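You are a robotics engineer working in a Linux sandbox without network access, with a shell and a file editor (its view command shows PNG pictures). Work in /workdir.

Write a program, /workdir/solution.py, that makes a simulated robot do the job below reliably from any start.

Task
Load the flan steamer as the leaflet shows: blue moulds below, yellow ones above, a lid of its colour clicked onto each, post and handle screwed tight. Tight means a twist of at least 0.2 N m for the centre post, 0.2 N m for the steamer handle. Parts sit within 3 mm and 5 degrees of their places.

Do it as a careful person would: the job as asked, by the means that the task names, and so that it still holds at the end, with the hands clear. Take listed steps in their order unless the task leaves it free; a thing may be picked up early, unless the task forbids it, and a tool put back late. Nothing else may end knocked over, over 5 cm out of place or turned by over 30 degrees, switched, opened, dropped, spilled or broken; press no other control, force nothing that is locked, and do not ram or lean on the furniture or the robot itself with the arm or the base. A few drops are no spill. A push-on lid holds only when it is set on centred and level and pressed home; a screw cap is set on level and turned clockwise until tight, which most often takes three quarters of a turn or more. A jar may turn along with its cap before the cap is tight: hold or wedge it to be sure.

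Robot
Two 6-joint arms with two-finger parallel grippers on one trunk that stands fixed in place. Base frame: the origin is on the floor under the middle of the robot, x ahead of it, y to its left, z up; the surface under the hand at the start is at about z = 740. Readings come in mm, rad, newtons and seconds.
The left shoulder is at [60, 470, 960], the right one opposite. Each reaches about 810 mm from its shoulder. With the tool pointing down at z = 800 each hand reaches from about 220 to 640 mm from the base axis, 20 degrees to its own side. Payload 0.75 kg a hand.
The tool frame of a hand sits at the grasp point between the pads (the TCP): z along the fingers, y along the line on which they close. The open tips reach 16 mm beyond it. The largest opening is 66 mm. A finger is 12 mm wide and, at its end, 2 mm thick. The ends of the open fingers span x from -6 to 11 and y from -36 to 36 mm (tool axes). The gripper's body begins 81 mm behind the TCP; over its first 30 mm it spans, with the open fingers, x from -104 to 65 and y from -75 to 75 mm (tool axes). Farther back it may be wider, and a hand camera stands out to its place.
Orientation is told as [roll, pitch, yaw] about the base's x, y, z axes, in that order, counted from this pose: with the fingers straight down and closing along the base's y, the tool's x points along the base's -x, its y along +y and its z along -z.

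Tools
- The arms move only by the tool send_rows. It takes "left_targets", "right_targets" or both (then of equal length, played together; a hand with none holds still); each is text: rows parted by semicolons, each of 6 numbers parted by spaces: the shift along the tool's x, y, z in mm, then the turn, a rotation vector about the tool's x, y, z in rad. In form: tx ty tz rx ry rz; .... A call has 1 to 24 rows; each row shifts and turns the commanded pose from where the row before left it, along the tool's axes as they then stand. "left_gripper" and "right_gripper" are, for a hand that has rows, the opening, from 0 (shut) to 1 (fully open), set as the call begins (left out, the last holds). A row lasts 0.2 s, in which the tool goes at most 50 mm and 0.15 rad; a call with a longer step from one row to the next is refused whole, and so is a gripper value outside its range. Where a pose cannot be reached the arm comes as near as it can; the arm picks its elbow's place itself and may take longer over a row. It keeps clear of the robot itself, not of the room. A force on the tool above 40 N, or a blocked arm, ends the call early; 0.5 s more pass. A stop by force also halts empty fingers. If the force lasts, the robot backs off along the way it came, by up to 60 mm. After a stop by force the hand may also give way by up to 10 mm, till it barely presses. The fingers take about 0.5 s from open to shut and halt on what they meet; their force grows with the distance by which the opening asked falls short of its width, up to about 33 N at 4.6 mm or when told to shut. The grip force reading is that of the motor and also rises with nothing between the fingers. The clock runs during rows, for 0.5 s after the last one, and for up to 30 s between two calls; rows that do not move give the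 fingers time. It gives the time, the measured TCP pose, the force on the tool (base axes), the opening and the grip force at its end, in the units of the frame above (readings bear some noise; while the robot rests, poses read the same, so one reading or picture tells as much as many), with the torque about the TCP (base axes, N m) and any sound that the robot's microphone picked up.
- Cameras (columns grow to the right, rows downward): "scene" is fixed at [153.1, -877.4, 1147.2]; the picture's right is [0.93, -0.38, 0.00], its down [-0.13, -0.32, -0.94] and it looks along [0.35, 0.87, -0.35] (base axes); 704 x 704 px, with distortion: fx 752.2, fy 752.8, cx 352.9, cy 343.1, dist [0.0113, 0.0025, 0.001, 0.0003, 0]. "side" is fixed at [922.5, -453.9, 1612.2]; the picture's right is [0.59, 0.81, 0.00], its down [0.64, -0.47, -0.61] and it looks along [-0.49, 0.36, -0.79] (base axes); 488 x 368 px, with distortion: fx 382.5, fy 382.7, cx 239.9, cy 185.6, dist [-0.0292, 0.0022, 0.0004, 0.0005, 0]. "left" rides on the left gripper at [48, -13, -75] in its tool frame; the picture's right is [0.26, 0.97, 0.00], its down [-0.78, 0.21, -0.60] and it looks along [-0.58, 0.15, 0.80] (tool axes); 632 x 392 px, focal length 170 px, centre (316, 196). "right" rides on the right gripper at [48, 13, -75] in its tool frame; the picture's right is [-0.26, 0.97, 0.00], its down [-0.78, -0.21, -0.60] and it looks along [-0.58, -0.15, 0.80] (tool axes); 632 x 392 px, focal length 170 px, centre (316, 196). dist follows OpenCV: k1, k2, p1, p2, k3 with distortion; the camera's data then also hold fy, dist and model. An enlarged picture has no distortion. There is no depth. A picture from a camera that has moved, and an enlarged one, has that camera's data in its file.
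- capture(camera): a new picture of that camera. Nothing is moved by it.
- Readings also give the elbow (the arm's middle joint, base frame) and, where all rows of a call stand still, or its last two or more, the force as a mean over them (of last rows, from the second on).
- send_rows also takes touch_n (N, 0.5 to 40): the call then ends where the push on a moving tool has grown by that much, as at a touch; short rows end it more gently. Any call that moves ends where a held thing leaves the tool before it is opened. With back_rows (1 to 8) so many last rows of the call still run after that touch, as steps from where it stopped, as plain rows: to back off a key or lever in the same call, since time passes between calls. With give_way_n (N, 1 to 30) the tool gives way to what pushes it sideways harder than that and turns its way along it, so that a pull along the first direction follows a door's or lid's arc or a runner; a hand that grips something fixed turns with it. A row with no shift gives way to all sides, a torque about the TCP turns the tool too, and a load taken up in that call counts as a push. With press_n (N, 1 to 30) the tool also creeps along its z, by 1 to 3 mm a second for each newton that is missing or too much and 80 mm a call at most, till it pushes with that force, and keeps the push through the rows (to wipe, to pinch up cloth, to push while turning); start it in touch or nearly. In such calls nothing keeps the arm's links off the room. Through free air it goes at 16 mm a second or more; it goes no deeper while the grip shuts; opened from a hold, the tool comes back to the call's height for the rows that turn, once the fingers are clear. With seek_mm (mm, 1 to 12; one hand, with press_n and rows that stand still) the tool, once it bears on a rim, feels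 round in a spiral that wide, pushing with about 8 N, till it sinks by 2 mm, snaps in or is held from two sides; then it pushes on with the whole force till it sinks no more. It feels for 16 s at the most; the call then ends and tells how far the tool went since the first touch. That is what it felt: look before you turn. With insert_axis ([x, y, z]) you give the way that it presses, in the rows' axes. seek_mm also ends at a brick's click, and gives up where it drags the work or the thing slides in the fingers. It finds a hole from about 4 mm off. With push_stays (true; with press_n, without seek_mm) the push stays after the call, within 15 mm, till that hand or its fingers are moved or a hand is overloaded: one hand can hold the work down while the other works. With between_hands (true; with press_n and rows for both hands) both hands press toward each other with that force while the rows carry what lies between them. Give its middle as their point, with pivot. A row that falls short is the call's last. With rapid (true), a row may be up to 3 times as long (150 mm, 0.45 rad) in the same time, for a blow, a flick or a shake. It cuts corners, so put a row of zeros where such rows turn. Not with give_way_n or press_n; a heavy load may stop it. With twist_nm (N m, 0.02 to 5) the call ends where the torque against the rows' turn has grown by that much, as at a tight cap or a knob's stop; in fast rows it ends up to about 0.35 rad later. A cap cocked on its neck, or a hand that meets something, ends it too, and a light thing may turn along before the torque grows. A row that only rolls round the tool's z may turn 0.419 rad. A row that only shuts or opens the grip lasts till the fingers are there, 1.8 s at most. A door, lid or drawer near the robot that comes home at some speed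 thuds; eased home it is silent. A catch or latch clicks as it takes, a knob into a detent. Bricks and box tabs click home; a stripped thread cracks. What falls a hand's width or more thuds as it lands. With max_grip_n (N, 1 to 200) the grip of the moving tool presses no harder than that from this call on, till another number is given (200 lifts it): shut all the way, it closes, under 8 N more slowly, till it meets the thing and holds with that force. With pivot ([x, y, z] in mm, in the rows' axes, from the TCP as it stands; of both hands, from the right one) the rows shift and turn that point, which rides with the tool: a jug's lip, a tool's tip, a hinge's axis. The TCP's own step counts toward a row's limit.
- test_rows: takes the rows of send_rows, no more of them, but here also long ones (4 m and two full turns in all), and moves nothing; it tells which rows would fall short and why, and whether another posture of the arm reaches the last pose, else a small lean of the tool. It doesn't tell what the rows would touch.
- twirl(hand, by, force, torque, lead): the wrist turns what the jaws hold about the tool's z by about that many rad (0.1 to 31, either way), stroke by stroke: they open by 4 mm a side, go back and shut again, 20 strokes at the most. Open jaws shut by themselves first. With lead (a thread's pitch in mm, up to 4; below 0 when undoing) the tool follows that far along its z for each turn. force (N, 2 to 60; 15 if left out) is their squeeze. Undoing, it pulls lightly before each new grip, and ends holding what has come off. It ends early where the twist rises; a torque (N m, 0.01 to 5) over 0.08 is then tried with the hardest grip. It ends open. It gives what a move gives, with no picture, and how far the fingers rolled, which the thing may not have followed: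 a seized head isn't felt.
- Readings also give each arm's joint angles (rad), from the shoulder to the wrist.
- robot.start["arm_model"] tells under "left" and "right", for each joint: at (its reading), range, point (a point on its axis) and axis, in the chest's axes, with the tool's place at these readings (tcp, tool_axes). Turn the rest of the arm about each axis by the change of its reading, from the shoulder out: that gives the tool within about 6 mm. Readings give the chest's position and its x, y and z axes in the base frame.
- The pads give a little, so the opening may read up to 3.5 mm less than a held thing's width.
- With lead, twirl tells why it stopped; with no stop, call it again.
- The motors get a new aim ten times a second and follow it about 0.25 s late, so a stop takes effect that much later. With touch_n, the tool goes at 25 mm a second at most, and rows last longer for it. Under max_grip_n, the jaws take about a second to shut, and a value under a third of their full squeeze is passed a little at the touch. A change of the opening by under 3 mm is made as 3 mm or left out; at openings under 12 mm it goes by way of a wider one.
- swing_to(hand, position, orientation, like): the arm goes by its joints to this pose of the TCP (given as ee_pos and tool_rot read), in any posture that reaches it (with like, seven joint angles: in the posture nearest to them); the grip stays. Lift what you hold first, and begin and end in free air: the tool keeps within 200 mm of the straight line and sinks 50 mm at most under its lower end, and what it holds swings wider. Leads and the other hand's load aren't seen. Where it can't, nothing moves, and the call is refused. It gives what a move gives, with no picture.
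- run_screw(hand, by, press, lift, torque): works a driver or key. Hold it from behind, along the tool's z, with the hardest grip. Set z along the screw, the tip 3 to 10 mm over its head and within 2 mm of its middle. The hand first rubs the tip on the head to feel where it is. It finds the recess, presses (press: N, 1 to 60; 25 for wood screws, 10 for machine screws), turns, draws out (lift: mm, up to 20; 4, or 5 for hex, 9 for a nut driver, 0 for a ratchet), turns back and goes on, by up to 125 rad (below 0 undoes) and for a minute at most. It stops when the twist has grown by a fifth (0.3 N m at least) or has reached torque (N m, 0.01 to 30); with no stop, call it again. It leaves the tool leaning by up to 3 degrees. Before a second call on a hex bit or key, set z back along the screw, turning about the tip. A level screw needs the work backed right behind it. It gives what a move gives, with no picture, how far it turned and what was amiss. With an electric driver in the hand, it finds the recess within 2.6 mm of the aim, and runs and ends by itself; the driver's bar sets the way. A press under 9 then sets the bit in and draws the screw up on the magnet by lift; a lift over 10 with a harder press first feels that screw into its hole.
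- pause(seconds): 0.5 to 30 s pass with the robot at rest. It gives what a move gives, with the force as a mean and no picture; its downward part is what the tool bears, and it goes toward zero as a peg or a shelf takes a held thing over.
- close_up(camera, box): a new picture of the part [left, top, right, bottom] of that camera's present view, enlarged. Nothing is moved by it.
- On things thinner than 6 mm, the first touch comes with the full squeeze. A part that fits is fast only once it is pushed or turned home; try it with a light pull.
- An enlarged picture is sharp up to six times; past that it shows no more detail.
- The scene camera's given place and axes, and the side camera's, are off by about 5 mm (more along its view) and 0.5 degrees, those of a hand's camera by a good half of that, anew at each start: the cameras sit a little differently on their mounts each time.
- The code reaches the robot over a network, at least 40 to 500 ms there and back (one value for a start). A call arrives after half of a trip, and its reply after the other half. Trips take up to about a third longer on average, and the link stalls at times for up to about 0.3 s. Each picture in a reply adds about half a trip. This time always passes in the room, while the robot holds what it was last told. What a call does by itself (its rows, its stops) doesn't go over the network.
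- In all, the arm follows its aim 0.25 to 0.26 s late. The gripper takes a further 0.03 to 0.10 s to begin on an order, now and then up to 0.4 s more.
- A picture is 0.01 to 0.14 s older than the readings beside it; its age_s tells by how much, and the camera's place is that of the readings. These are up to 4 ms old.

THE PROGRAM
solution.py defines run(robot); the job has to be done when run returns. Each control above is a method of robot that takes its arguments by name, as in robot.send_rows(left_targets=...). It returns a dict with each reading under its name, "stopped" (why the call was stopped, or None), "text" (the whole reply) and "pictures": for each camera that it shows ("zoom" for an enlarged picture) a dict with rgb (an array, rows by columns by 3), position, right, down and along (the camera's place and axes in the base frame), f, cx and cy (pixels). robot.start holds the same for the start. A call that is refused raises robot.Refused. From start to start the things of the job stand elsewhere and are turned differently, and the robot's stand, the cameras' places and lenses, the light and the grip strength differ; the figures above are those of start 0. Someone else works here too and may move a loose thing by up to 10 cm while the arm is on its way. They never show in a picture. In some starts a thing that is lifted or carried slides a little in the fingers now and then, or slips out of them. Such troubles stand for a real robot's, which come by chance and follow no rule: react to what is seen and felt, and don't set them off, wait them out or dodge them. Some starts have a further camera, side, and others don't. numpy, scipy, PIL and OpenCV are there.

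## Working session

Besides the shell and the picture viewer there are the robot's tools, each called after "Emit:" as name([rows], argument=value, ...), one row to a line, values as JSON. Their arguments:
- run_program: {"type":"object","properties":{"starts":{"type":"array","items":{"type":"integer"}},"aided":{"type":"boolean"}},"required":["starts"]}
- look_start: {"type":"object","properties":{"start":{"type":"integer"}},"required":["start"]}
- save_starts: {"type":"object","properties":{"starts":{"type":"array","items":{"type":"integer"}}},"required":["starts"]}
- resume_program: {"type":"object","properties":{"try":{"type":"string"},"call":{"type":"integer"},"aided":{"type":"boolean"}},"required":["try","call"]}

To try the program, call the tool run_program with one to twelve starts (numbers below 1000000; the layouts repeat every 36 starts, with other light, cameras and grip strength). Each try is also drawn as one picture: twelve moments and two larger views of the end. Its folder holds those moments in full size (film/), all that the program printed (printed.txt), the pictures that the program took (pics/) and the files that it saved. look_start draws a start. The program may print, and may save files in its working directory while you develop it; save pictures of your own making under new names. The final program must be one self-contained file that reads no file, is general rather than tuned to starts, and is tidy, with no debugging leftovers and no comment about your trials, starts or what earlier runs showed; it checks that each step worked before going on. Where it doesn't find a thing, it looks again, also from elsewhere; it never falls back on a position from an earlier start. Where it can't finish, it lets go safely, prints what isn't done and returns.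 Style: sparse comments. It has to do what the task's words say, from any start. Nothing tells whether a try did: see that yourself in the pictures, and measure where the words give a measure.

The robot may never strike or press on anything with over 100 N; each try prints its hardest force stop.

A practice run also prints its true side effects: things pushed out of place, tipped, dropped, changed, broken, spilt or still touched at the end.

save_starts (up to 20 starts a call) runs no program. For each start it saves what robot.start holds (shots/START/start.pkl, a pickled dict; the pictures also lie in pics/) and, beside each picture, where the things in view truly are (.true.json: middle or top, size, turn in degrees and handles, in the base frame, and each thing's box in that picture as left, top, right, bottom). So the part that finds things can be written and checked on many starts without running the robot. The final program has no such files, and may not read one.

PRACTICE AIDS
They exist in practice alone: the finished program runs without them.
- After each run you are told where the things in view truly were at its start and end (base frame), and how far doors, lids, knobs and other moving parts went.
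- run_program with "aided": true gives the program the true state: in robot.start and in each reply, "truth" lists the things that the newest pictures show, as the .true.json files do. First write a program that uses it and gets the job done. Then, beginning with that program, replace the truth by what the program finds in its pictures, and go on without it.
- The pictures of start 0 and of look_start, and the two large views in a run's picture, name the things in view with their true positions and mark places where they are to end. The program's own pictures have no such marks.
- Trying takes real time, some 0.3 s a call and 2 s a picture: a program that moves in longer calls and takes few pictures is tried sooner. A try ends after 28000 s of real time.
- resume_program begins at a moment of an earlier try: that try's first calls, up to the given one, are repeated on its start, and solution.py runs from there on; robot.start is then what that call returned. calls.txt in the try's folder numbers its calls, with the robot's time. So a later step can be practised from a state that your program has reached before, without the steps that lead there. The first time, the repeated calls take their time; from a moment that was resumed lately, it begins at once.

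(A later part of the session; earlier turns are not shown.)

```bash
cd /workdir/dev; cat p3_task.py
```

```text
# ---------------------------------------------------------------- the things on the table

class Kind:
    """A sort of part: where it is pinched, its width there, the opening for it, how deep its seat takes it,
    and the leans (degrees) at which it may lie after a fall."""

    def __init__(self, name, shape, count, pinch=0.0, pad=TIP, width=0.0, gape=0.0, engage=0.0, leans=()):
        self.name, self.shape, self.count, self.leans = name, shape, count, np.array(leans) * DEG
        self.pinch, self.pad, self.width, self.gape, self.engage = pinch, np.array(pad), width, gape, engage


PAN_KIND, STAND_KIND = Kind("pan", PAN, 1), Kind("stand", STAND, 0)
RACK_KIND = Kind("rack", RACK, 2, 14, (2.5, 0, 8), 21, 38, STUD, (0, 12, 24))
MOULD_KINDS = {c: Kind(c + " mould", MOULDS[c], 3, 40, (2.5, 0, 4), 55, 66, 6.5, (0, 20, 40, 62, 82, 110))
               for c in MOULDS}
LID_KINDS = {c: Kind(c + " lid", LIDS[c], 3, 21.5, (2.5, 0, 8.5), 15, 38, 4.7, (0, 20, 40, 62, 146)) for c in LIDS}
POST_KIND = Kind("post", POST, 1, 60, (0, 0, 6), 28, 48, 7, (0, 20, 55, 82, 108))
HANDLE_KIND = Kind("handle", HANDLE, 1, 63, (0, 0, 6), 34, 54, 7, (0, 20, 55, 82, 108))
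SCREWS = (POST_KIND, HANDLE_KIND)
STAND_TOP, PEG_SPACING, THREAD, LID_REST, LID_HOME = TABLE + 14, 81.0, 4.0, 40.3, 39.0
ARM_SPAN, PLAY = 755.0, 1.8

# What gives each kind away in a wide picture: a hue, as a ring or disc at some height.
SIGNS = [("grey", (0, 80), 4, [RACK_KIND]),
         ("yellow", (0, 30), 22, [MOULD_KINDS["yellow"], LID_KINDS["yellow"]]),
         ("blue", (0, 30), 20, [MOULD_KINDS["blue"], LID_KINDS["blue"]]),
         ("dark", (0, 18), 78, [HANDLE_KIND]), ("grey", (0, 16), 50, [POST_KIND])]
KINDS = list(dict.fromkeys(kind for *_, kinds in SIGNS for kind in kinds))


class Thing:
    """`floor`: the height at which it is known to stand level; `base`: the part that bears it, at the point `home`."""

    def __init__(self, kind, pose, floor=None):
        self.kind, self.shape, self.pose, self.floor = kind, kind.shape, pose, floor
        self.base, self.home, self.held = None, None, None
        self.aligned_with, self.trims, self.turned, self.tight = 0, 0, 0.0, False

    @property
    def at(self):
        return self.pose[:3, 3]

    @property
    def middle(self):
        return apply(self.pose, self.shape.height / 2 * UP)

    def level(self):
        return self.pose if self.floor is None else upright([*self.at[:2], self.floor], yaw_of(self.pose))

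    def cloud(self, margin=0.0, pose=None):
        points = self.shape.outline
        spread = np.sign(points - [0, 0, self.shape.height / 2]) * UP + points * [1, 1, 0] / np.hypot(
            points[:, :1], points[:, 1:2])
        return apply(self.pose if pose is None else pose, points + margin * spread)

    def pillars(self):
        """Upright columns (x, y, radius, top) that enclose the thing."""
        lean = lean_of(self.pose)
        if lean > 6 * DEG:
            points = self.cloud()
            return np.c_[points[:, :2], np.full(len(points), 7), points[:, 2]]
        circles = self.shape.circles[self.shape.circles[:, 2] > 3.95]
        centres = apply(self.pose, circles[:, [0, 1, 3]])
        columns = np.c_[centres[:, :2], np.maximum(circles[:, 2], 8), centres[:, 2] + circles[:, 2] * np.sin(lean)]
        if self.kind is PAN_KIND:
            columns = np.r_[columns, [[*apply(self.pose, (x, y, 0))[:2], 20, TABLE + 24]
                                      for x in (-15, 15) for y in (-98, 98)]]
        return columns


def pillars(things, floor=TABLE):
    return np.concatenate([[[0, 0, 1e4, floor]], *(t.pillars() for t in things)])


def headroom(points, columns, margin):
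    """How far the points could sink before they meet a column that is within the margin of them."""
    aside = np.hypot(points[:, :1] - columns[:, 0], points[:, 1:2] - columns[:, 1]) - columns[:, 2]
    return np.where(aside < margin, points[:, 2:] - columns[:, 3], np.inf).min()


def swung(A, B, turn, part):
    """The hand's axes on the way from A to B, turning about the vertical by `turn` in all."""
    return rot(UP * turn * part) @ blend(A, frame(R=rot(-UP * turn)) @ B, part)[:3, :3]


def at_depths(view, pose, rises):
    """The pose shifted along the line of sight, by these heights."""
    ray = view.pose[:3, 3] - pose[:3, 3]
    return [frame(ray / ray[2] * rise) @ pose for rise in rises]


class Bench:
    """What is known of the things on the table, and the looking and travelling between them."""

    def __init__(self, robot):
        self.robot = robot
        self.left, self.right = self.arms = Arm(robot, "left"), Arm(robot, "right")
        self.things, self.parked, self.tuned, self.lost, self.doubts = [], [], [], {}, []

    def all(self, kind):
        return [t for t in self.things if t.kind is kind]

    def loose(self, kind):
        return [t for t in self.all(kind) if t.base is None]

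    def missing(self, kind):
        return len(self.all(kind)) < kind.count

    @property
    def pan(self):
        return self.all(PAN_KIND)[0]

    def nearest_arm(self, point):
        return min(self.arms, key=lambda arm: apart(arm.shoulder, point))

    def family(self, root):
        return [root] + [member for t in self.things if t.base is root for member in self.family(t)]

    def around(self, point, *but, within=330):
        return [t for t in self.things if t not in but and apart(t.at, point) < within]

    def forget(self, thing):
        self.things.remove(thing)
        fall = max(headroom(thing.cloud(), pillars(self.things), -6), 0)
        self.lost[thing.kind] = [thing.middle - fall * UP, *self.lost.get(thing.kind, [])[:1]]

    def doubt(self, thing, words):
        """Forgets a thing that isn't what or where it seemed; the same find has to be clearer the next time."""
        self.forget(thing)
        self.doubts.append(thing)
        return Trouble(words)

    # ---- travelling

    def travel(self, arm, goal, width=None, **options):
        """Takes the hand to the goal, over all that stands or might have been put in between."""
        for other in self.arms:
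            if other is not arm and other not in self.parked:
                self.park(other)
        self.parked = [other for other in self.parked if other is not arm]
        self.cross(arm, goal, width, **options)

    def park(self, arm):
        self.cross(arm, frame((300, 540 * arm.side, TABLE + 270), tool_axes(0.3 * arm.side, 0)), FULL_WIDTH)
        self.parked.append(arm)

    def cross(self, arm, goal, width, **options):
        start, load = arm.hand, arm.load
        cloud = hand_cloud(max(arm.width, width or 0))
        cloud = np.r_[cloud, load.cloud(0, load.held)] if load else cloud
        columns = pillars([t for t in self.things if t is not load], TABLE + MOULD_HEIGHT - 2)
        for course in self.courses(arm, goal):
            poses = [raised(pose, -pose[2, 3]) for pose in course]
            need = np.array([12 - headroom(np.r_[apply(pose, cloud), arm.forearm(pose)], columns, 18 if load else 28)
                             for pose in poses])
            if not load:
                need = np.maximum(need + 10, min(TABLE + 90, max(start[2, 3], goal[2, 3])))
            need = np.array([need[max(k - 2, 0):k + 3].max() for k in range(0, len(poses), 3)])
            need[[0, -1]] = np.maximum(need[[0, -1]], [start[2, 3], goal[2, 3]])
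            need = np.minimum(np.maximum.accumulate(need), np.maximum.accumulate(need[::-1])[::-1])
            way = np.cumsum([0] + [apart(a[:3, 3], b[:3, 3]) for a, b in zip(poses[::3], poses[3::3])])
            need = (need - np.abs(way[:, None] - way)).max(1)
            for least in (0, TABLE + 130, TABLE + 220):
                heights = np.maximum(need, least)
                stops = [raised(pose, height) for pose, height in zip(poses[::3], heights)]
                stops = stops[int(heights[0] < start[2, 3] + 2):len(stops) - int(heights[-1] < goal[2, 3] + 2)] + [goal]
                if arm.path(stops, 48):
                    return arm.move(*stops, pace=48, width=width, **options)
        raise Trouble(f"the {arm.name} hand has no way to {goal[:3, 3].round()}")

    @staticmethod
    def courses(arm, goal):
        """Ways to the goal as seen from above, with three poses to a row: straight, then by the joints."""
        start, end = arm.hand, arm.posture(goal)
        corners = [start[:2, 3], goal[:2, 3]]
        if apart(*corners) > 130:  # keep in front of the leaflet
            corners[1:1] = [(600, y) for x, y in corners if x > 610]
        corners = np.array(corners)
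        marks = np.r_[0, np.cumsum(np.linalg.norm(np.diff(corners, axis=0), axis=1) + 1e-6)]
        pace, short = (32 if arm.load else 44), wrap(azimuth_of(goal) - azimuth_of(start))
        pitch = np.linalg.norm(rotvec(swung(start, goal, short, 0).T @ rot(-UP * short) @ goal[:3, :3]))
        for turn in (short, short - np.sign(short) * 2 * np.pi, None)[:2 + (end is not None)]:
            angle = np.abs(end - arm.q).max() if turn is None else np.hypot(turn, pitch)
            parts = np.linspace(0, 1, 3 * int(max(marks[-1] / pace, angle / 0.135) + 1) + 1)
            yield [frame([*(np.interp(part * marks[-1], marks, c) for c in corners.T), 0],
                         arm.fk(arm.q + part * (end - arm.q) + arm.offsets)[:3, :3] if turn is None
                         else swung(start, goal, turn, part)) for part in parts]

    def look_from(self, arm, point, height, swing=0.0):
        """Brings the point on the table into the free part of the hand camera's view; tells if that was possible."""
        for tilt in np.array([12, 25, 0, 38, 50]) * DEG:
            R = tool_axes(arm.bearing(point) + swing, tilt)
            ray = R @ [-0.17, 0, 1]
            goal = frame([*point[:2], TABLE] + ray * height / ray[2] - R @ arm.mount[:3, 3], R)
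            if arm.reaches(goal):
                self.travel(arm, goal, FULL_WIDTH)
                return True
        return False

    # ---- looking

    def fit(self, view, thing, guess, **options):
        others = [(t.shape, t.pose) for t in self.around(guess[:3, 3], thing, within=190)]
        return Fit(view, guess, alone(thing.shape), others, **options)

    def sight(self, arm, thing, search, learn=True):
        """Looks where exactly a loose thing stands; one that has gone is forgotten."""
        level, screw = thing.floor is not None, thing.kind in SCREWS
        spread = (6, 5, 0.1, 0.1) if not level else (6, 2, 0.005, 0.05) if screw else (6, 4, 0.015, 0.05)
        view = arm.view(thing.cloud(search + 4, thing.level()))
        fit = best_of((self.fit(view, thing, guess, spread=spread, search=span,
                                search_yaw=0.1 * (thing.kind is RACK_KIND and span > 10))
                       for guess in at_depths(view, thing.level(), (0,) if screw else (0, 6, -6, 12))
                       for span in sorted({search, min(search, 9) if screw else search})), 0.6 if screw else 0.8)
        show("sight " + thing.kind.name, fit)  #D
        faint = thing.kind is POST_KIND and apart(fit.pose[:3, 3], thing.at) < 15
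        if not fit.good(0.35 if faint else 0.5 if screw else 0.6) or fit.share < 0.85 and fit.mismatch() > 0.4:
            raise self.doubt(thing, f"the {thing.kind.name} is not where it was")
        thing.pose = arm.calibrate(fit, thing.floor) @ fit.pose if learn and level and not screw else fit.pose

    def fit_group(self, view, root, guess, spread, search=0.0, search_yaw=0.0):
        """Fits a part of the steamer with all that it bears."""
        members = self.family(root)
        others = [(t.shape, t.pose) for t in self.around(root.at, *members, within=260)]
        return Fit(view, guess, [(t.shape, inv(root.pose) @ t.pose) for t in members], others, spread, search, search_yaw)

    def fit_family(self, view, root, search, steady=False):
        """A loose rack may have tipped on its hub, unless it is evenly loaded and untouched (`steady`)."""
        rack = root.kind is RACK_KIND
        spread = (5, 4, 0.004 if steady else 0.03, 0.04 if rack else 0.001)
        fit = lambda guess: self.fit_group(view, root, guess, spread, search, 0.07 * rack)
        guesses = [root.pose] * (search < 5 and not steady) + at_depths(view, root.level(), (0, -5, 5))
        best = best_of(map(fit, guesses), 0.78)
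        if rack and best.share < 0.6:
            tipped = [nudged(root.level(), np.r_[0, 0, 0, polar(4 * DEG, a * DEG)]) for a in range(0, 360, 60)]
            best = best_of(chain([best], map(fit, tipped)), 0.78)
        show("family " + root.kind.name, best)  #D
        return best

    def sight_family(self, arm, view, root, search, learn=False, steady=False):
        fit, before = self.fit_family(view, root, search, steady), root.pose
        if fit.good(0.4, 40):
            self.carry_along(root, fit.pose)
            if root.kind is RACK_KIND and sum(self.settle(view, t) for t in self.things if t.base is root) > 0.4:
                fit = self.fit_group(view, root, root.pose, (3, 3, 0.004 if steady else 0.02, 0.03), 1)
                show("settled", fit)  #D
        if fit.good(0.5, 40):
            return self.carry_along(root, arm.calibrate(fit, root.floor) @ fit.pose if learn else fit.pose)
        self.carry_along(root, before)
        if search > 5:
            self.tuned = [other for other in self.tuned if other is not arm]
            raise Trouble("the steamer is not where it was")

    def settle(self, view, thing):
        """Follows a mould or a screw within its play on the rack; tells how far it had moved."""
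        fit, rack = self.fit_group(view, thing, thing.pose, (0.8, 0.4, 0.005, 0.001), 2.5), thing.base
        if not fit.good(0.45, 40):
            return 0
        play = (apply(inv(rack.pose), fit.pose[:3, 3]) - thing.home) * [1, 1, 0]
        shift = apply(rack.pose, thing.home + play / max(np.linalg.norm(play) / PLAY, 1)) - thing.at
        log("   settle", thing.kind.name, play, shift, fit.share, fit.count)  #D
        for member in self.family(thing):
            member.pose = frame(shift) @ member.pose
        return np.linalg.norm(shift)

    def carry_along(self, root, pose):
        members, change, shift = self.family(root), pose @ inv(root.pose), frame(pose[:3, 3] - root.at)
        for t in self.family(self.pan):
            t.pose = (change if t in members else shift) @ t.pose

    def sight_load(self, arm, view):
        """Looks how the load sits in the fingers; tells whether it was seen."""
        thing = arm.load
        thing.pose = arm.hand @ thing.held
        fit = self.fit(view, thing, thing.pose, spread=(1.5, 1.2, 0.012, 0.03), search=2)
        if not fit.good(0.75):
            slid = best_of((self.fit(view, thing, raised(thing.pose, -drop), spread=(3, 3, 0.08, 0.08), search=5,
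                                     search_yaw=0.5 * (thing.kind is RACK_KIND)) for drop in (0, 4, -5, 8, -10)), 0.85)
            fit = slid if slid.share > fit.share + 0.12 else fit
        show("held " + thing.kind.name, fit)  #D
        log("   slid", difference(inv(arm.hand) @ fit.pose, thing.held) * [1, 1, 1, 57, 57, 57], "w", arm.width)  #D
        if fit.good(0.53):
            thing.pose, thing.held = fit.pose, inv(arm.hand) @ fit.pose
        return fit.good(0.53)

    # ---- searching

    def survey(self):
        for arm in self.arms:
            arm.find_mount(self.robot.start["pictures"][arm.name])
            arm.sync()
        self.sweep([(550, 130, 320), (400, 250, 330), (370, 500, 320), (600, 520, 320), (450, -90, 340),
                    (370, -270, 320), (580, -330, 320)], KINDS)

    def sweep(self, spots, kinds, tipped=False):
        """Looks at these spots (x, y, height, swing) and then all over the table, until the kinds are complete."""
        grid = [(x, y, 300, swing) for swing in (0, 0.7) for y in (570, 340, 100, -120, -340) for x in (350, 640)]
        for k, (x, y, *manner) in enumerate(spots + grid):
            if not any(self.missing(kind) for kind in kinds):
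                return
            arm = self.nearest_arm((x, y))
            self.tune(arm)
            if self.look_from(arm, (x, y), *manner):
                self.scan(arm, kinds, tipped, thorough=tipped or k >= len(spots))

    def search(self, kind):
        spots = [(x + dx, y + dy, 270, swing) for x, y, _ in self.lost.get(kind, [])
                 for dx, dy, swing in ((0, 0, 0), (70, 70, 0.9), (70, -70, -0.9), (-90, 0, 0))]
        self.sweep(spots, [kind, HANDLE_KIND] if kind is POST_KIND else [kind], True)

    def scan(self, arm, wanted, tipped, thorough):
        """Takes a closer look at all that might be one of the missing things."""
        wide = arm.view()
        for hue, radii, height, kinds in SIGNS:
            tried, misses = [], 0
            while misses < 2 + thorough and any(k in wanted and self.missing(k) for k in kinds):
                if kinds == [POST_KIND] and (self.post_by_stand(arm) or not thorough):
                    break
                wide.pose = arm.hand @ arm.mount
                known = [t.cloud(7) for t in self.things if hue not in LIDS or t.kind in kinds]
                seeds = [seed for seed in wide.blobs(hue, radii, TABLE + height, known)
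                         if apart(seed, self.nearest_arm(seed).shoulder) < ARM_SPAN + 45 * (kinds[0] in SCREWS)
                         and apart(seed, wide.pose[:3, 3]) < 330 + 150 * thorough]
                for spot in [spot for k in kinds if self.missing(k) for spot in self.lost.get(k, [])[::-1]]:
                    seeds = sorted(seeds + [spot] * int(wide.sees(spot[None])[0]), key=lambda s: apart(s, spot) > 130)
                seeds = [seed for seed in seeds if all(apart(seed, other) > 25 for other in tried)]
                if not seeds:
                    break
                tried.append(seeds[0])
                misses += not self.examine(arm, seeds[0], kinds, tipped)

    def review(self, arm):
        """Looks whether a mould or a lid has come to lie near the hand since the table was last seen."""
        wide, point, count = arm.view(), arm.hand[:3, 3], len(self.things)
        for hue, radii, height, kinds in SIGNS[1:3]:
            for seed in wide.blobs(hue, radii, TABLE + height, [t.cloud(15) for t in self.things])[:3]:
                if apart(seed, point) < 170 and apart(seed, self.nearest_arm(seed).shoulder) < ARM_SPAN:
                    self.examine(arm, seed, kinds, False)
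        if len(self.things) > count:
            raise Trouble(f"a {self.things[-1].kind.name} has been moved")

    def tune(self, arm):
        """Finds the pan, which tells how the hand really stands and ties the two arms' measures together."""
        middle = (450, 80) if self.missing(PAN_KIND) else self.pan.at
        for swing, height in ((0, 330), (0.5, 300), (-0.5, 400), (0, 440)):
            if arm in self.tuned:
                return
            if self.look_from(arm, middle, height, swing):
                for seed in arm.view().blobs("red", (86, 100), TABLE + 20, [])[:2]:
                    if self.find_pan(arm, seed):
                        break
        if arm not in self.tuned:
            raise Trouble("the pan can't be found")

    def find_pan(self, arm, seed):
        view, at = arm.view(seed + block((-135, -135, 0), (135, 135, 0), 90)), seed
        others = [] if self.missing(PAN_KIND) else [(t.shape, t.pose) for t in self.family(self.pan)[1:]]
        for lean in (0.08, 0.03):
            shift = frame((at - self.pan.at) * [1, 1, 0]) if others else None
            fit = max((Fit(view, guess, alone(PAN), [(shape, shift @ pose) for shape, pose in others],
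                           (15, 250 * lean, lean, 0.001), 400 * lean)
                       for guess in at_depths(view, upright([*at[:2], TABLE]), np.arange(-2, 3) * 100 * lean)),
                      key=lambda f: f.share)
            show("pan", fit)  #D
            if not fit.good(0.55, 80 if others else 200):
                return False
            at = (arm.calibrate(fit, TABLE) @ fit.pose)[:3, 3]
            view.pose = arm.hand @ arm.mount
        if self.missing(PAN_KIND):
            self.things.append(Thing(PAN_KIND, upright(at), TABLE))
            self.pan.pose = upright(at, self.heading(view))
        elif apart(at, self.pan.at) < 25 and not others:
            log("shift", self.pan.at - at)  #D
            arm.shift((self.pan.at - at) * [1, 1, 0])
        else:
            self.carry_along(self.pan, upright(at, yaw_of(self.pan.pose)))
            self.carry_along(self.pan, upright(at, self.heading(view)))
        self.tuned.append(arm)
        return True

    def heading(self, view):
        """The direction square to the pan's ears; where they are hidden, the one last seen."""
        points = np.array([self.pan.at + polar(r, a * DEG, 22) for r in (103, 106, 109) for a in range(360)])
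        outside = np.isinf(view.cast(view.project(points), [(t.shape, t.pose) for t in self.family(self.pan)])[0])
        red = (view.sample(view.tinted("red") - 0.5, points) * outside).reshape(6, 180).mean(0)
        score = sum(np.roll(red, k) * np.clip((14.3 - abs(k)) / 2, -1, 1) for k in range(-30, 31))
        near = np.roll(score, 5 - score.argmax())[:11]
        if near[5] < 6 or near[5] - max(near[0], near[10]) < 1.4:
            return yaw_of(self.pan.pose)
        return wrap((score.argmax() - 90 + (near[6] - near[4]) / (4 * near[5] - 2 * near[4] - 2 * near[6] + 1e-9)) * DEG, np.pi)

    def examine(self, arm, seed, kinds, tipped):
        reach = max(max(k.shape.radius, k.shape.height * (0.8 if tipped else 0.5)) for k in kinds) + 38
        view = arm.view(seed + block((-reach, -reach, -15), (reach, reach, 25), 300))
        found = [self.recognise(view, Thing(kind, np.eye(4)), seed, tipped) for kind in kinds]
        score, fit, thing = max(found, key=lambda item: item[0])
        show("found %s %.2f" % (thing.kind.name, score), fit)  #D
        doubts = sum(t.kind is thing.kind and apart(t.at, fit.pose[:3, 3]) < 20 for t in self.doubts)
        if score < (0.58 if thing.kind not in SCREWS else 0.48 if thing.floor else 0.63) + 0.08 * doubts:
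            return False
        learn = thing.floor is not None and thing.kind not in SCREWS
        thing.pose = arm.calibrate(fit, thing.floor) @ fit.pose if learn else fit.pose
        if not learn:
            thing.pose, = at_depths(view, thing.pose, [max(TABLE - thing.cloud()[:, 2].min(), 0)])
        self.things = [t for t in self.things if t not in self.loose(thing.kind) or apart(t.at, thing.at) > 35] + [thing]
        return True

    def recognise(self, view, thing, seed, tipped):
        """How well the thing explains what is seen toward the seed: standing, else in any pose of rest."""
        kind, eye, screw = thing.kind, view.pose[:3, 3], thing.kind in SCREWS
        ray = (seed - eye) / (seed[2] - eye[2])
        rate = lambda fit, strict=1.0: (fit.share - strict * fit.mismatch()) * min(1, fit.count / 70)
        turn = 60 * DEG * (kind is RACK_KIND)
        floor = STAND_TOP if screw and self.over_stand(seed) else TABLE
        middle = seed + ray * (floor + 0.75 * thing.shape.height - seed[2]) * screw
        fit = self.fit(view, thing, upright([*middle[:2], floor]), search=32, search_yaw=turn,
                       spread=(8, 3, 0.01, 0.1) if screw else (8, 5, 0.025, 0.1))
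        score, thing.floor = rate(fit, 0.5), floor
        if not tipped or score > 0.72 - 0.1 * screw and lean_of(fit.pose) < 2 * DEG and abs(fit.pose[2, 3] - floor) < 4:
            return score, fit, thing
        columns, fits = pillars(self.around(seed, within=260)), []
        centre = (kind.pinch if screw else thing.shape.height / 2) * UP
        for lean in kind.leans:
            for direction in np.linspace(0, 2 * np.pi, max(int(18 * np.sin(lean)), 1), endpoint=False):
                R = rot(polar(lean, direction)) @ rot(UP * yaw_of(fit.pose))
                poses = [frame(seed + ray * (z - seed[2]) - R @ centre, R) for z in np.arange(TABLE, TABLE + 230, 3)]
                free = np.array([headroom(thing.cloud(0, pose), columns, -6) > -2 for pose in poses])
                fits += [self.fit(view, thing, poses[k + 1], spread=(8, 8, 0.2, 0.2), search=60 if screw else 15,
                                  search_yaw=0.17 * (screw and np.sin(lean) > 0.5))
                         for k in np.flatnonzero(free[1:] & ~free[:-1])[:3 - screw]]
        for other in sorted(fits, key=rate)[-6:]:
            other = self.fit(view, thing, other.pose, spread=(8, 8, 0.2, 0.2), search=6, search_yaw=turn)
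            cloud, lean = thing.cloud(0, other.pose), lean_of(other.pose)
            propped = headroom(cloud, columns[1:], 10) < 15
            at_rest = np.abs(lean / DEG - [0, 83, 108 if screw else 146, 180]).min() < 9 and cloud[:, 2].min() < TABLE + 15
            rating = rate(other) - 0.15 * (lean > 125 * DEG)
            if (propped or at_rest) and cloud[:, 2].min() > TABLE - 12 and rating > score + 0.05 * bool(thing.floor):
                score, fit, thing.floor = rating, other, None
        return score, fit, thing

    def over_stand(self, point):
        return all(apart(point, apply(stand.pose, (PEG_SPACING / 2, 0, 0))) < 75 for stand in self.all(STAND_KIND))

    def post_by_stand(self, arm):
        """The post stands on the other peg of the wooden stand that bears the handle."""
        for handle in self.loose(HANDLE_KIND):
            if handle.floor != STAND_TOP or POST_KIND in self.lost and self.all(STAND_KIND):
                continue
            view = arm.view(handle.at + block((-120, -120, 0), (120, 120, 70), 300))
            angles, board = np.arange(0, 360, 2) * DEG, block((10, -20, 0), (100, 20, 0), 5)
            pine = view.tinted("pine") - 0.3
            scores = [view.sample(pine, apply(upright(handle.level()[:3, 3], a), board)).mean() for a in angles]
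            stand = upright(handle.level()[:3, 3] * [1, 1, 0] + TABLE * UP, angles[np.argmax(scores)])
            post = Thing(POST_KIND, upright(apply(stand, (PEG_SPACING, 0, STAND_TOP - TABLE))), STAND_TOP)
            fit = self.fit(view, post, post.pose, spread=(5, 2, 0.005, 0.1), search=12)
            show("post by stand %.2f" % max(scores), fit)  #D
            if max(scores) > 0.1:
                post.pose = fit.pose if fit.good(0.45) else post.pose
                self.things = [t for t in self.things if t.kind is not STAND_KIND] + [post, Thing(STAND_KIND, stand)]
                return True
        return False
```

```bash
cd /workdir/dev; sed -n 1,300p p4_job.py
```

```text
# ---------------------------------------------------------------- the job

TILTS = np.array([15, 10, 20, 5, 25, 0, 30, 35, 40, 45, 50, 55, -15, -25, -35, -45]) * DEG
LYING, LYING_TILTS = 82 * DEG, np.array([90, 75, 105, 60, 120, -90, -75, -105, -60, -120]) * DEG
TURNS = np.arange(72) * 5 * DEG
COSTS = (1.15, 2.0, 4.0, 12.0)
NUDGES = [np.zeros(3), *(polar(r, a) for r, n in ((1.8, 6), (3.6, 10)) for a in np.arange(n) * 2 * np.pi / n)]
STOREYS = (("blue", POST_KIND), ("yellow", HANDLE_KIND))
FULL_KIND = Kind("full steamer", Shape((AXIS, (86, 0, "steel", 86, 158, "steel", 63, 174, "steel", 0, 174))), 0)
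TIGHT = 0.36  # N m as read, with the wrist's own friction
FREE_RUN = 17.5  # rad of thread before a screw comes near its seat


def grasp_of(kind, tilt, turn=0.0):
    """The hand's pose in the frame of the thing that it pinches."""
    R = tool_axes(turn, tilt)
    return frame(kind.pinch * UP - R @ kind.pad, R)


def about(point, angle):
    return upright(point, angle) @ frame(-point)


class Seat:
    """A place for a thing: on a part of the steamer or, with no base, on the table."""

    def __init__(self, kind, base, at, axes=np.eye(3)):
        self.kind, self.base, self.at, self.axes = kind, base, np.array(at, float), axes

    def pose(self, turn=0.0):
        pose = (self.base.pose if self.base else np.eye(4)) @ frame(self.at, self.axes @ rot(turn * UP))
        on_stud = self.base and self.kind in (RACK_KIND, *SCREWS)
        return upright(pose[:3, 3], yaw_of(pose)) if on_stud else pose

    def root(self):
        """The rack or pan by which the seat is found."""
        thing = self.base
        while thing.kind not in (RACK_KIND, PAN_KIND):
            thing = thing.base
        return thing

    def surroundings(self, margin):
        root, spot = self.root(), self.pose()[:3, 3]
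        points = apply(root.pose, block((-84, -84, 0), (84, 84, 0), 14))
        return points[(np.hypot(*(points - spot).T[:2]) < 72 + margin) & (np.hypot(*(points - root.at).T[:2]) < 85 + margin)]

    def takes(self, pose, across=2.6, up=2.6, lean=5 * DEG):
        off = inv(self.pose()) @ pose
        return apart(off[:3, 3], (0, 0)) < across and abs(off[2, 3]) < up and lean_of(off) < lean


class Job(Bench):
    handle_ready = False

    # ---- planning

    def fits(self, arm, hand, thing, pose, base, margin):
        """Whether the open hand can come down to this pose, where it holds the thing, and rise again."""
        if arm.stretch(hand) > REACH + 11:
            return False
        kind, there = thing.kind, Thing(thing.kind, pose)
        others = self.around(hand[:3, 3], thing, within=420)
        fingers = apply(hand, hand_cloud(kind.gape)[len(HAND_BODY):])
        body = np.r_[apply(hand, HAND_BODY), arm.forearm(hand)]
        in_room = (body @ [1, 0, -0.4] + 0.4 * TABLE < max(pose[0, 3] + 20, 650)).all()  # the leaflet leans back
        return (in_room and body[:, 1].max() < max(pose[1, 3] + 90, 700)
                and headroom(body, pillars([*others, there]), margin) > margin / 2
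                and headroom(fingers, pillars(t for t in others if t is not base), margin / 3) > 0.5
                and arm.reaches(hand) and arm.reaches(raised(hand, thing.shape.height - kind.pinch + 48), 7))

    def posture(self, arm, thing, pose, grasp, base=None):
        """The cost and the angle of the easiest turn of the grasp about the thing's axis."""
        hands = np.array([pose @ upright((0, 0, 0), turn) @ grasp for turn in TURNS])
        easy = tool_axes(arm.bearing(pose[:3, 3]), 15 * DEG)
        costs = np.arccos(np.clip(((hands[:, :3, :3] * easy).sum((1, 2)) - 1) / 2, -1, 1)) + 3 * np.abs(hands[:, 2, 1])
        order = [k for k in np.argsort(costs) if abs(hands[k, 2, 1]) < 0.22 and hands[k, 2, 2] < -0.5]
        for margin, extra in ((14, 0), (6, 1.0)):
            for k in order:
                if self.fits(arm, hands[k], thing, pose, base, margin):
                    return costs[k] + extra + max(arm.stretch(hands[k]) - 550, 0) / 150, TURNS[k]
        return np.inf, None

    def plan(self, thing, seats, most, tilts=TILTS):
        """The best (arm, grasp, seat) that takes the thing straight to one of the seats below this cost, or None."""
        best = most, None
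        for arm in self.arms:
            for tilt in tilts:
                if abs(tilt - TILTS[0]) >= best[0]:
                    continue
                cost, turn = self.posture(arm, thing, thing.level(), grasp_of(thing.kind, tilt))
                for seat in seats if cost < best[0] else ():
                    total = cost + self.posture(arm, thing, seat.pose(), grasp_of(thing.kind, tilt), seat.base)[0]
                    if total < best[0]:
                        best = total, (arm, grasp_of(thing.kind, tilt, turn), seat)
        return best[1]

    def handy(self, thing, pose):
        """Whether the arm that serves the pan can take the thing in this pose with ease, even past the full steamer."""
        self.things.append(Thing(FULL_KIND, self.pan.pose))
        arm, tilts = self.nearest_arm(self.pan.at), (15, 25, 35) if lean_of(pose) < 45 * DEG else (50, 55)
        easy = all(any(self.posture(arm, thing, frame(polar(extra, arm.bearing(pose[:3, 3]))) @ pose,
                                    grasp_of(thing.kind, tilt * DEG))[0] < 0.8 for tilt in tilts)
                   for extra in (20, 0))
        self.things.pop()
        return easy

    def spare_seats(self, thing, lying=False):
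        """Free and handy places on the table, the best first; to lie there, the foot points away from the arm."""
        columns, shape = pillars(t for t in self.things if t is not thing)[1:], thing.shape
        spots, tried = block((300, -200, TABLE), (600, 620, TABLE), 12), []
        room = (np.linalg.norm(spots[:, None, :2] - columns[:, :2], axis=2) - columns[:, 2]).min(1)
        room -= max(shape.radius, shape.height / 2 * lying)
        for k in np.argsort(np.linalg.norm(spots[:, :2] - thing.at[:2], axis=1) + 15 * np.maximum(55 - room, 0)):
            if room[k] > 14 and all(apart(spots[k], spot) > 35 for spot in tried):
                tried.append(spots[k])
                for swing in (0, 0.55, -0.55)[:1 + 2 * lying]:
                    R = rot(polar(LYING * lying, self.nearest_arm(self.pan.at).bearing(spots[k]) + swing - np.pi / 2))
                    foot = spots[k] - R[:, 2] * [1, 1, 0] * shape.height / 2 - (shape.outline @ R[2]).min() * UP
                    if self.handy(thing, frame(foot, R)):
                        yield Seat(thing.kind, None, foot, R)

    # ---- moving a thing

    def take_hold(self, arm, thing, grasp, look):
        kind = thing.kind
        clear = thing.cloud()[:, 2].max() - apply(thing.pose @ grasp, TIP)[2] + 8
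        self.travel(arm, raised(thing.level() @ grasp, clear + 30), kind.gape)
        look(30)
        if thing.base is None:
            self.review(arm)
        for _ in range(3):
            arm.move(raised(thing.pose @ grasp, clear), pace=20)
            look(6)
            if apart(apply(arm.hand, TIP), apply(thing.pose @ grasp, TIP)) < 2.5:
                break
        arm.move(thing.pose @ grasp, pace=20)

    def close(self, arm, thing):
        arm.grip(0, 2)
        log("gripped", thing.kind.name, arm.width, arm.reply[arm.name + "_gripper_force"])  #D
        if abs(arm.width - thing.kind.width) > 5.5:
            words = f"the fingers missed the {thing.kind.name}"
            raise Trouble(words) if thing.base else self.doubt(thing, words)

    def pick(self, arm, thing, grasp, learn=True):
        self.take_hold(arm, thing, grasp, lambda search: self.sight(arm, thing, search, learn))
        self.close(arm, thing)
        held = inv(arm.hand) @ thing.pose
        thing.held = frame((0, -apply(held, thing.kind.pinch * UP)[1], 0)) @ held
        arm.load, thing.floor = thing, None
        arm.move(raised(arm.hand, 25), pace=15)
        self.sight_load(arm, arm.view(thing.cloud(8, arm.hand @ thing.held)))

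    def bring(self, arm, seat):
        """Takes the load to just above the seat; gives the function that tells the hand's pose for a height."""
        thing = arm.load
        turn = self.posture(arm, thing, seat.pose(), inv(thing.held), seat.base)[1]
        if turn is None:
            raise Trouble(f"the {thing.kind.name} can't be set down as it is held")
        goal = lambda height: raised(seat.pose(turn), height) @ inv(thing.held)
        self.travel(arm, goal(18 + thing.kind.engage if seat.base else 55), focus=thing.held[:3, 3])
        return goal

    def look_at_seat(self, arm, seat, search, touching=False):
        thing, root = arm.load, seat.root()
        view = arm.view(np.r_[seat.surroundings(search), thing.cloud(5, arm.hand @ thing.held)])
        seen = self.sight_load(arm, view)
        if thing.kind is not RACK_KIND:
            self.sight_family(arm, view, root, search, steady=len(self.family(root)) > 3 and not touching)
        elif search > 10:  # a rack hides its seat, so only a clear change counts
            fit = self.fit_family(view, root, search)
            if fit.good(0.6, 60) and apart(fit.pose[:3, 3], root.at) > 6:
                self.carry_along(root, fit.pose)
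        log("   off", difference(thing.pose, seat.pose())[:5] * [1, 1, 1, 57, 57])  #D
        return seen

    def insert(self, arm, seat):
        thing, engage = arm.load, arm.load.kind.engage
        goal = self.bring(arm, seat)
        self.look_at_seat(arm, seat, 30)
        for _ in range(4):
            arm.move(goal(engage + 4), pace=12, focus=thing.held[:3, 3])
            self.look_at_seat(arm, seat, 3)
            if seat.takes(thing.pose, 0.9, engage + 8, 2 * DEG):
                break
        for k, nudge in enumerate(NUDGES if thing.kind is RACK_KIND else NUDGES[:7]):
            if k:
                arm.move(raised(arm.hand, 3), frame(nudge) @ goal(engage + 3), pace=8, focus=thing.held[:3, 3])
            for _ in range(2):
                arm.move(frame(nudge) @ goal(max(engage - 8, -2)), pace=6, focus=thing.held[:3, 3], free=False)
                miss = (arm.hand @ thing.held)[:3, 3] - seat.pose()[:3, 3]
                log("   down", k, miss, arm.reply[arm.name + "_wrist_force"])  #D
                if miss[2] < engage - 2.8 or k or apart(miss, nudge) < 0.8:
                    break
                nudge = -miss * [1, 1, 0]
            if miss[2] < engage - 2.8:
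                if engage > 8:
                    arm.move(frame(nudge) @ goal(-2), pace=8, focus=thing.held[:3, 3], free=False)
                if not self.look_at_seat(arm, seat, 3, True) and thing.kind in SCREWS:
                    break
                if seat.takes(thing.pose, 4, 3, 6 * DEG):
                    return
        raise Trouble(f"the {thing.kind.name} doesn't go into its place")

    def let_go(self, arm, thing):
        arm.load = None
        arm.grip(thing.kind.gape, 2)
        arm.move(raised(arm.hand, thing.shape.height - thing.kind.pinch + 40), pace=15)

    def set_aside(self, arm, seats):
        thing = arm.load
        for seat in seats:
            if self.posture(arm, thing, seat.pose(), inv(thing.held))[1] is not None:
                goal = self.bring(arm, seat)
                self.sight_load(arm, arm.view(thing.cloud(8, arm.hand @ thing.held)))
                self.review(arm)
                self.touch_down(arm, goal)
                thing.pose, thing.floor = arm.hand @ thing.held, TABLE if lean_of(seat.pose()) < DEG else None
                return self.let_go(arm, thing)
        self.touch_down(arm, lambda height, hand=arm.hand: raised(hand, height - headroom(
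            thing.cloud(0, hand @ thing.held), pillars(t for t in self.things if t is not thing), 0)))
        thing.pose = arm.hand @ thing.held
        self.forget(thing)
        self.let_go(arm, thing)

    @staticmethod
    def touch_down(arm, goal):
        """Lowers the load in steps until the hand stays behind."""
        for height in (7, 1, -4, -9, -14):
            arm.move(goal(height), pace=12, focus=arm.load.held[:3, 3], free=height > 5)
            log("   touch", height, arm.hand[2, 3] - goal(0)[2, 3], arm.reply[arm.name + "_wrist_force"])  #D
            if height < 5 and arm.hand[2, 3] - goal(height)[2, 3] > 2.8:
                break

    def relay(self, thing, most, lying=False):
        """Stands or lays a thing where it can be taken better; tells whether there was a way to, below this cost."""
        tilts = [tilt for tilt in (LYING_TILTS if lying else TILTS) if any(
            self.posture(arm, thing, thing.level(), grasp_of(thing.kind, tilt))[0] < most for arm in self.arms)]
        for seat in self.spare_seats(thing, lying) if tilts else ():
            plan = self.plan(thing, [seat], most, tilts)
            if plan:
                arm, grasp, _ = plan
                log("RELAY", thing.kind.name, thing.at, arm.name, seat.at, "lean", lean_of(thing.level()) / DEG, "lying" * lying, "tilt", np.arctan2(np.hypot(*grasp[:2, 2]), -grasp[2, 2]) / DEG)  #D
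                self.tune(arm)
                self.pick(arm, thing, grasp)
                self.set_aside(arm, chain([seat], self.spare_seats(thing, lying)))
                return True
        return False

    def bring_forward(self, handle):
        """The handle's stand may lie where the full steamer bars the way to it."""
        if handle.floor and not self.handy(handle, handle.level()):
            any(self.relay(handle, most) for most in COSTS)
        self.handle_ready = True

    # ---- the steps

    def mount(self, seats):
        """Puts one more loose thing into one of the seats."""
        kind = seats[0].kind
        for thing in self.loose(kind):
            for seat in seats:
                if seat.takes(thing.pose, 3.5, 3.5) and kind not in LID_KINDS.values():
                    return self.adopt(thing, seat)
        shoulder = self.nearest_arm(self.pan.at).shoulder
        thing = max(self.loose(kind), key=lambda t: apart(t.at, shoulder) + 1e4 * (t.floor is None))
        lean, handy = lean_of(thing.level()), self.handy(thing, thing.level())
        for most in COSTS:
            plan = lean < 30 * DEG and self.plan(thing, seats, most)
            if plan:
                break
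            if (thing.floor is None or not handy) and self.relay(thing, most):
                return
            if most > 3 and lean > 45 * DEG and LYING in kind.leans and not handy and self.relay(thing, most, True):
                return
        else:
            raise self.doubt(thing, f"the {kind.name} can't be taken where it lies")
        arm, grasp, seat = plan
        log("MOUNT", kind.name, thing.at, arm.name, "tilt", np.arcsin(-grasp[2, 0]) / DEG, seat.at)  #D
        self.tune(arm)
        if kind is RACK_KIND:
            self.look_at_stud(arm, thing, grasp, seat)
        self.pick(arm, thing, grasp, learn=kind is not RACK_KIND)
        arm.snapped = False
        self.insert(arm, seat)
        if kind in LID_KINDS.values():
            self.click_on(arm, seat)
            return self.let_go(arm, thing)
        thing.pose = arm.hand @ thing.held
        self.let_go(arm, thing)
        self.check(arm, thing, seat)

    def look_at_stud(self, arm, rack, grasp, seat):
        """Looks with the empty hand from where it will hold the rack, which then hides the stud."""
        turn, root = self.posture(arm, rack, seat.pose(), grasp, seat.base)[1], seat.root()
        for height, search in ((STUD + 50, 30), (STUD + 10, 4)):
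            self.travel(arm, raised(seat.pose(turn) @ grasp, height), FULL_WIDTH)
            self.sight_family(arm, arm.view(root.cloud(search + 5)), root, search, learn=True)
```

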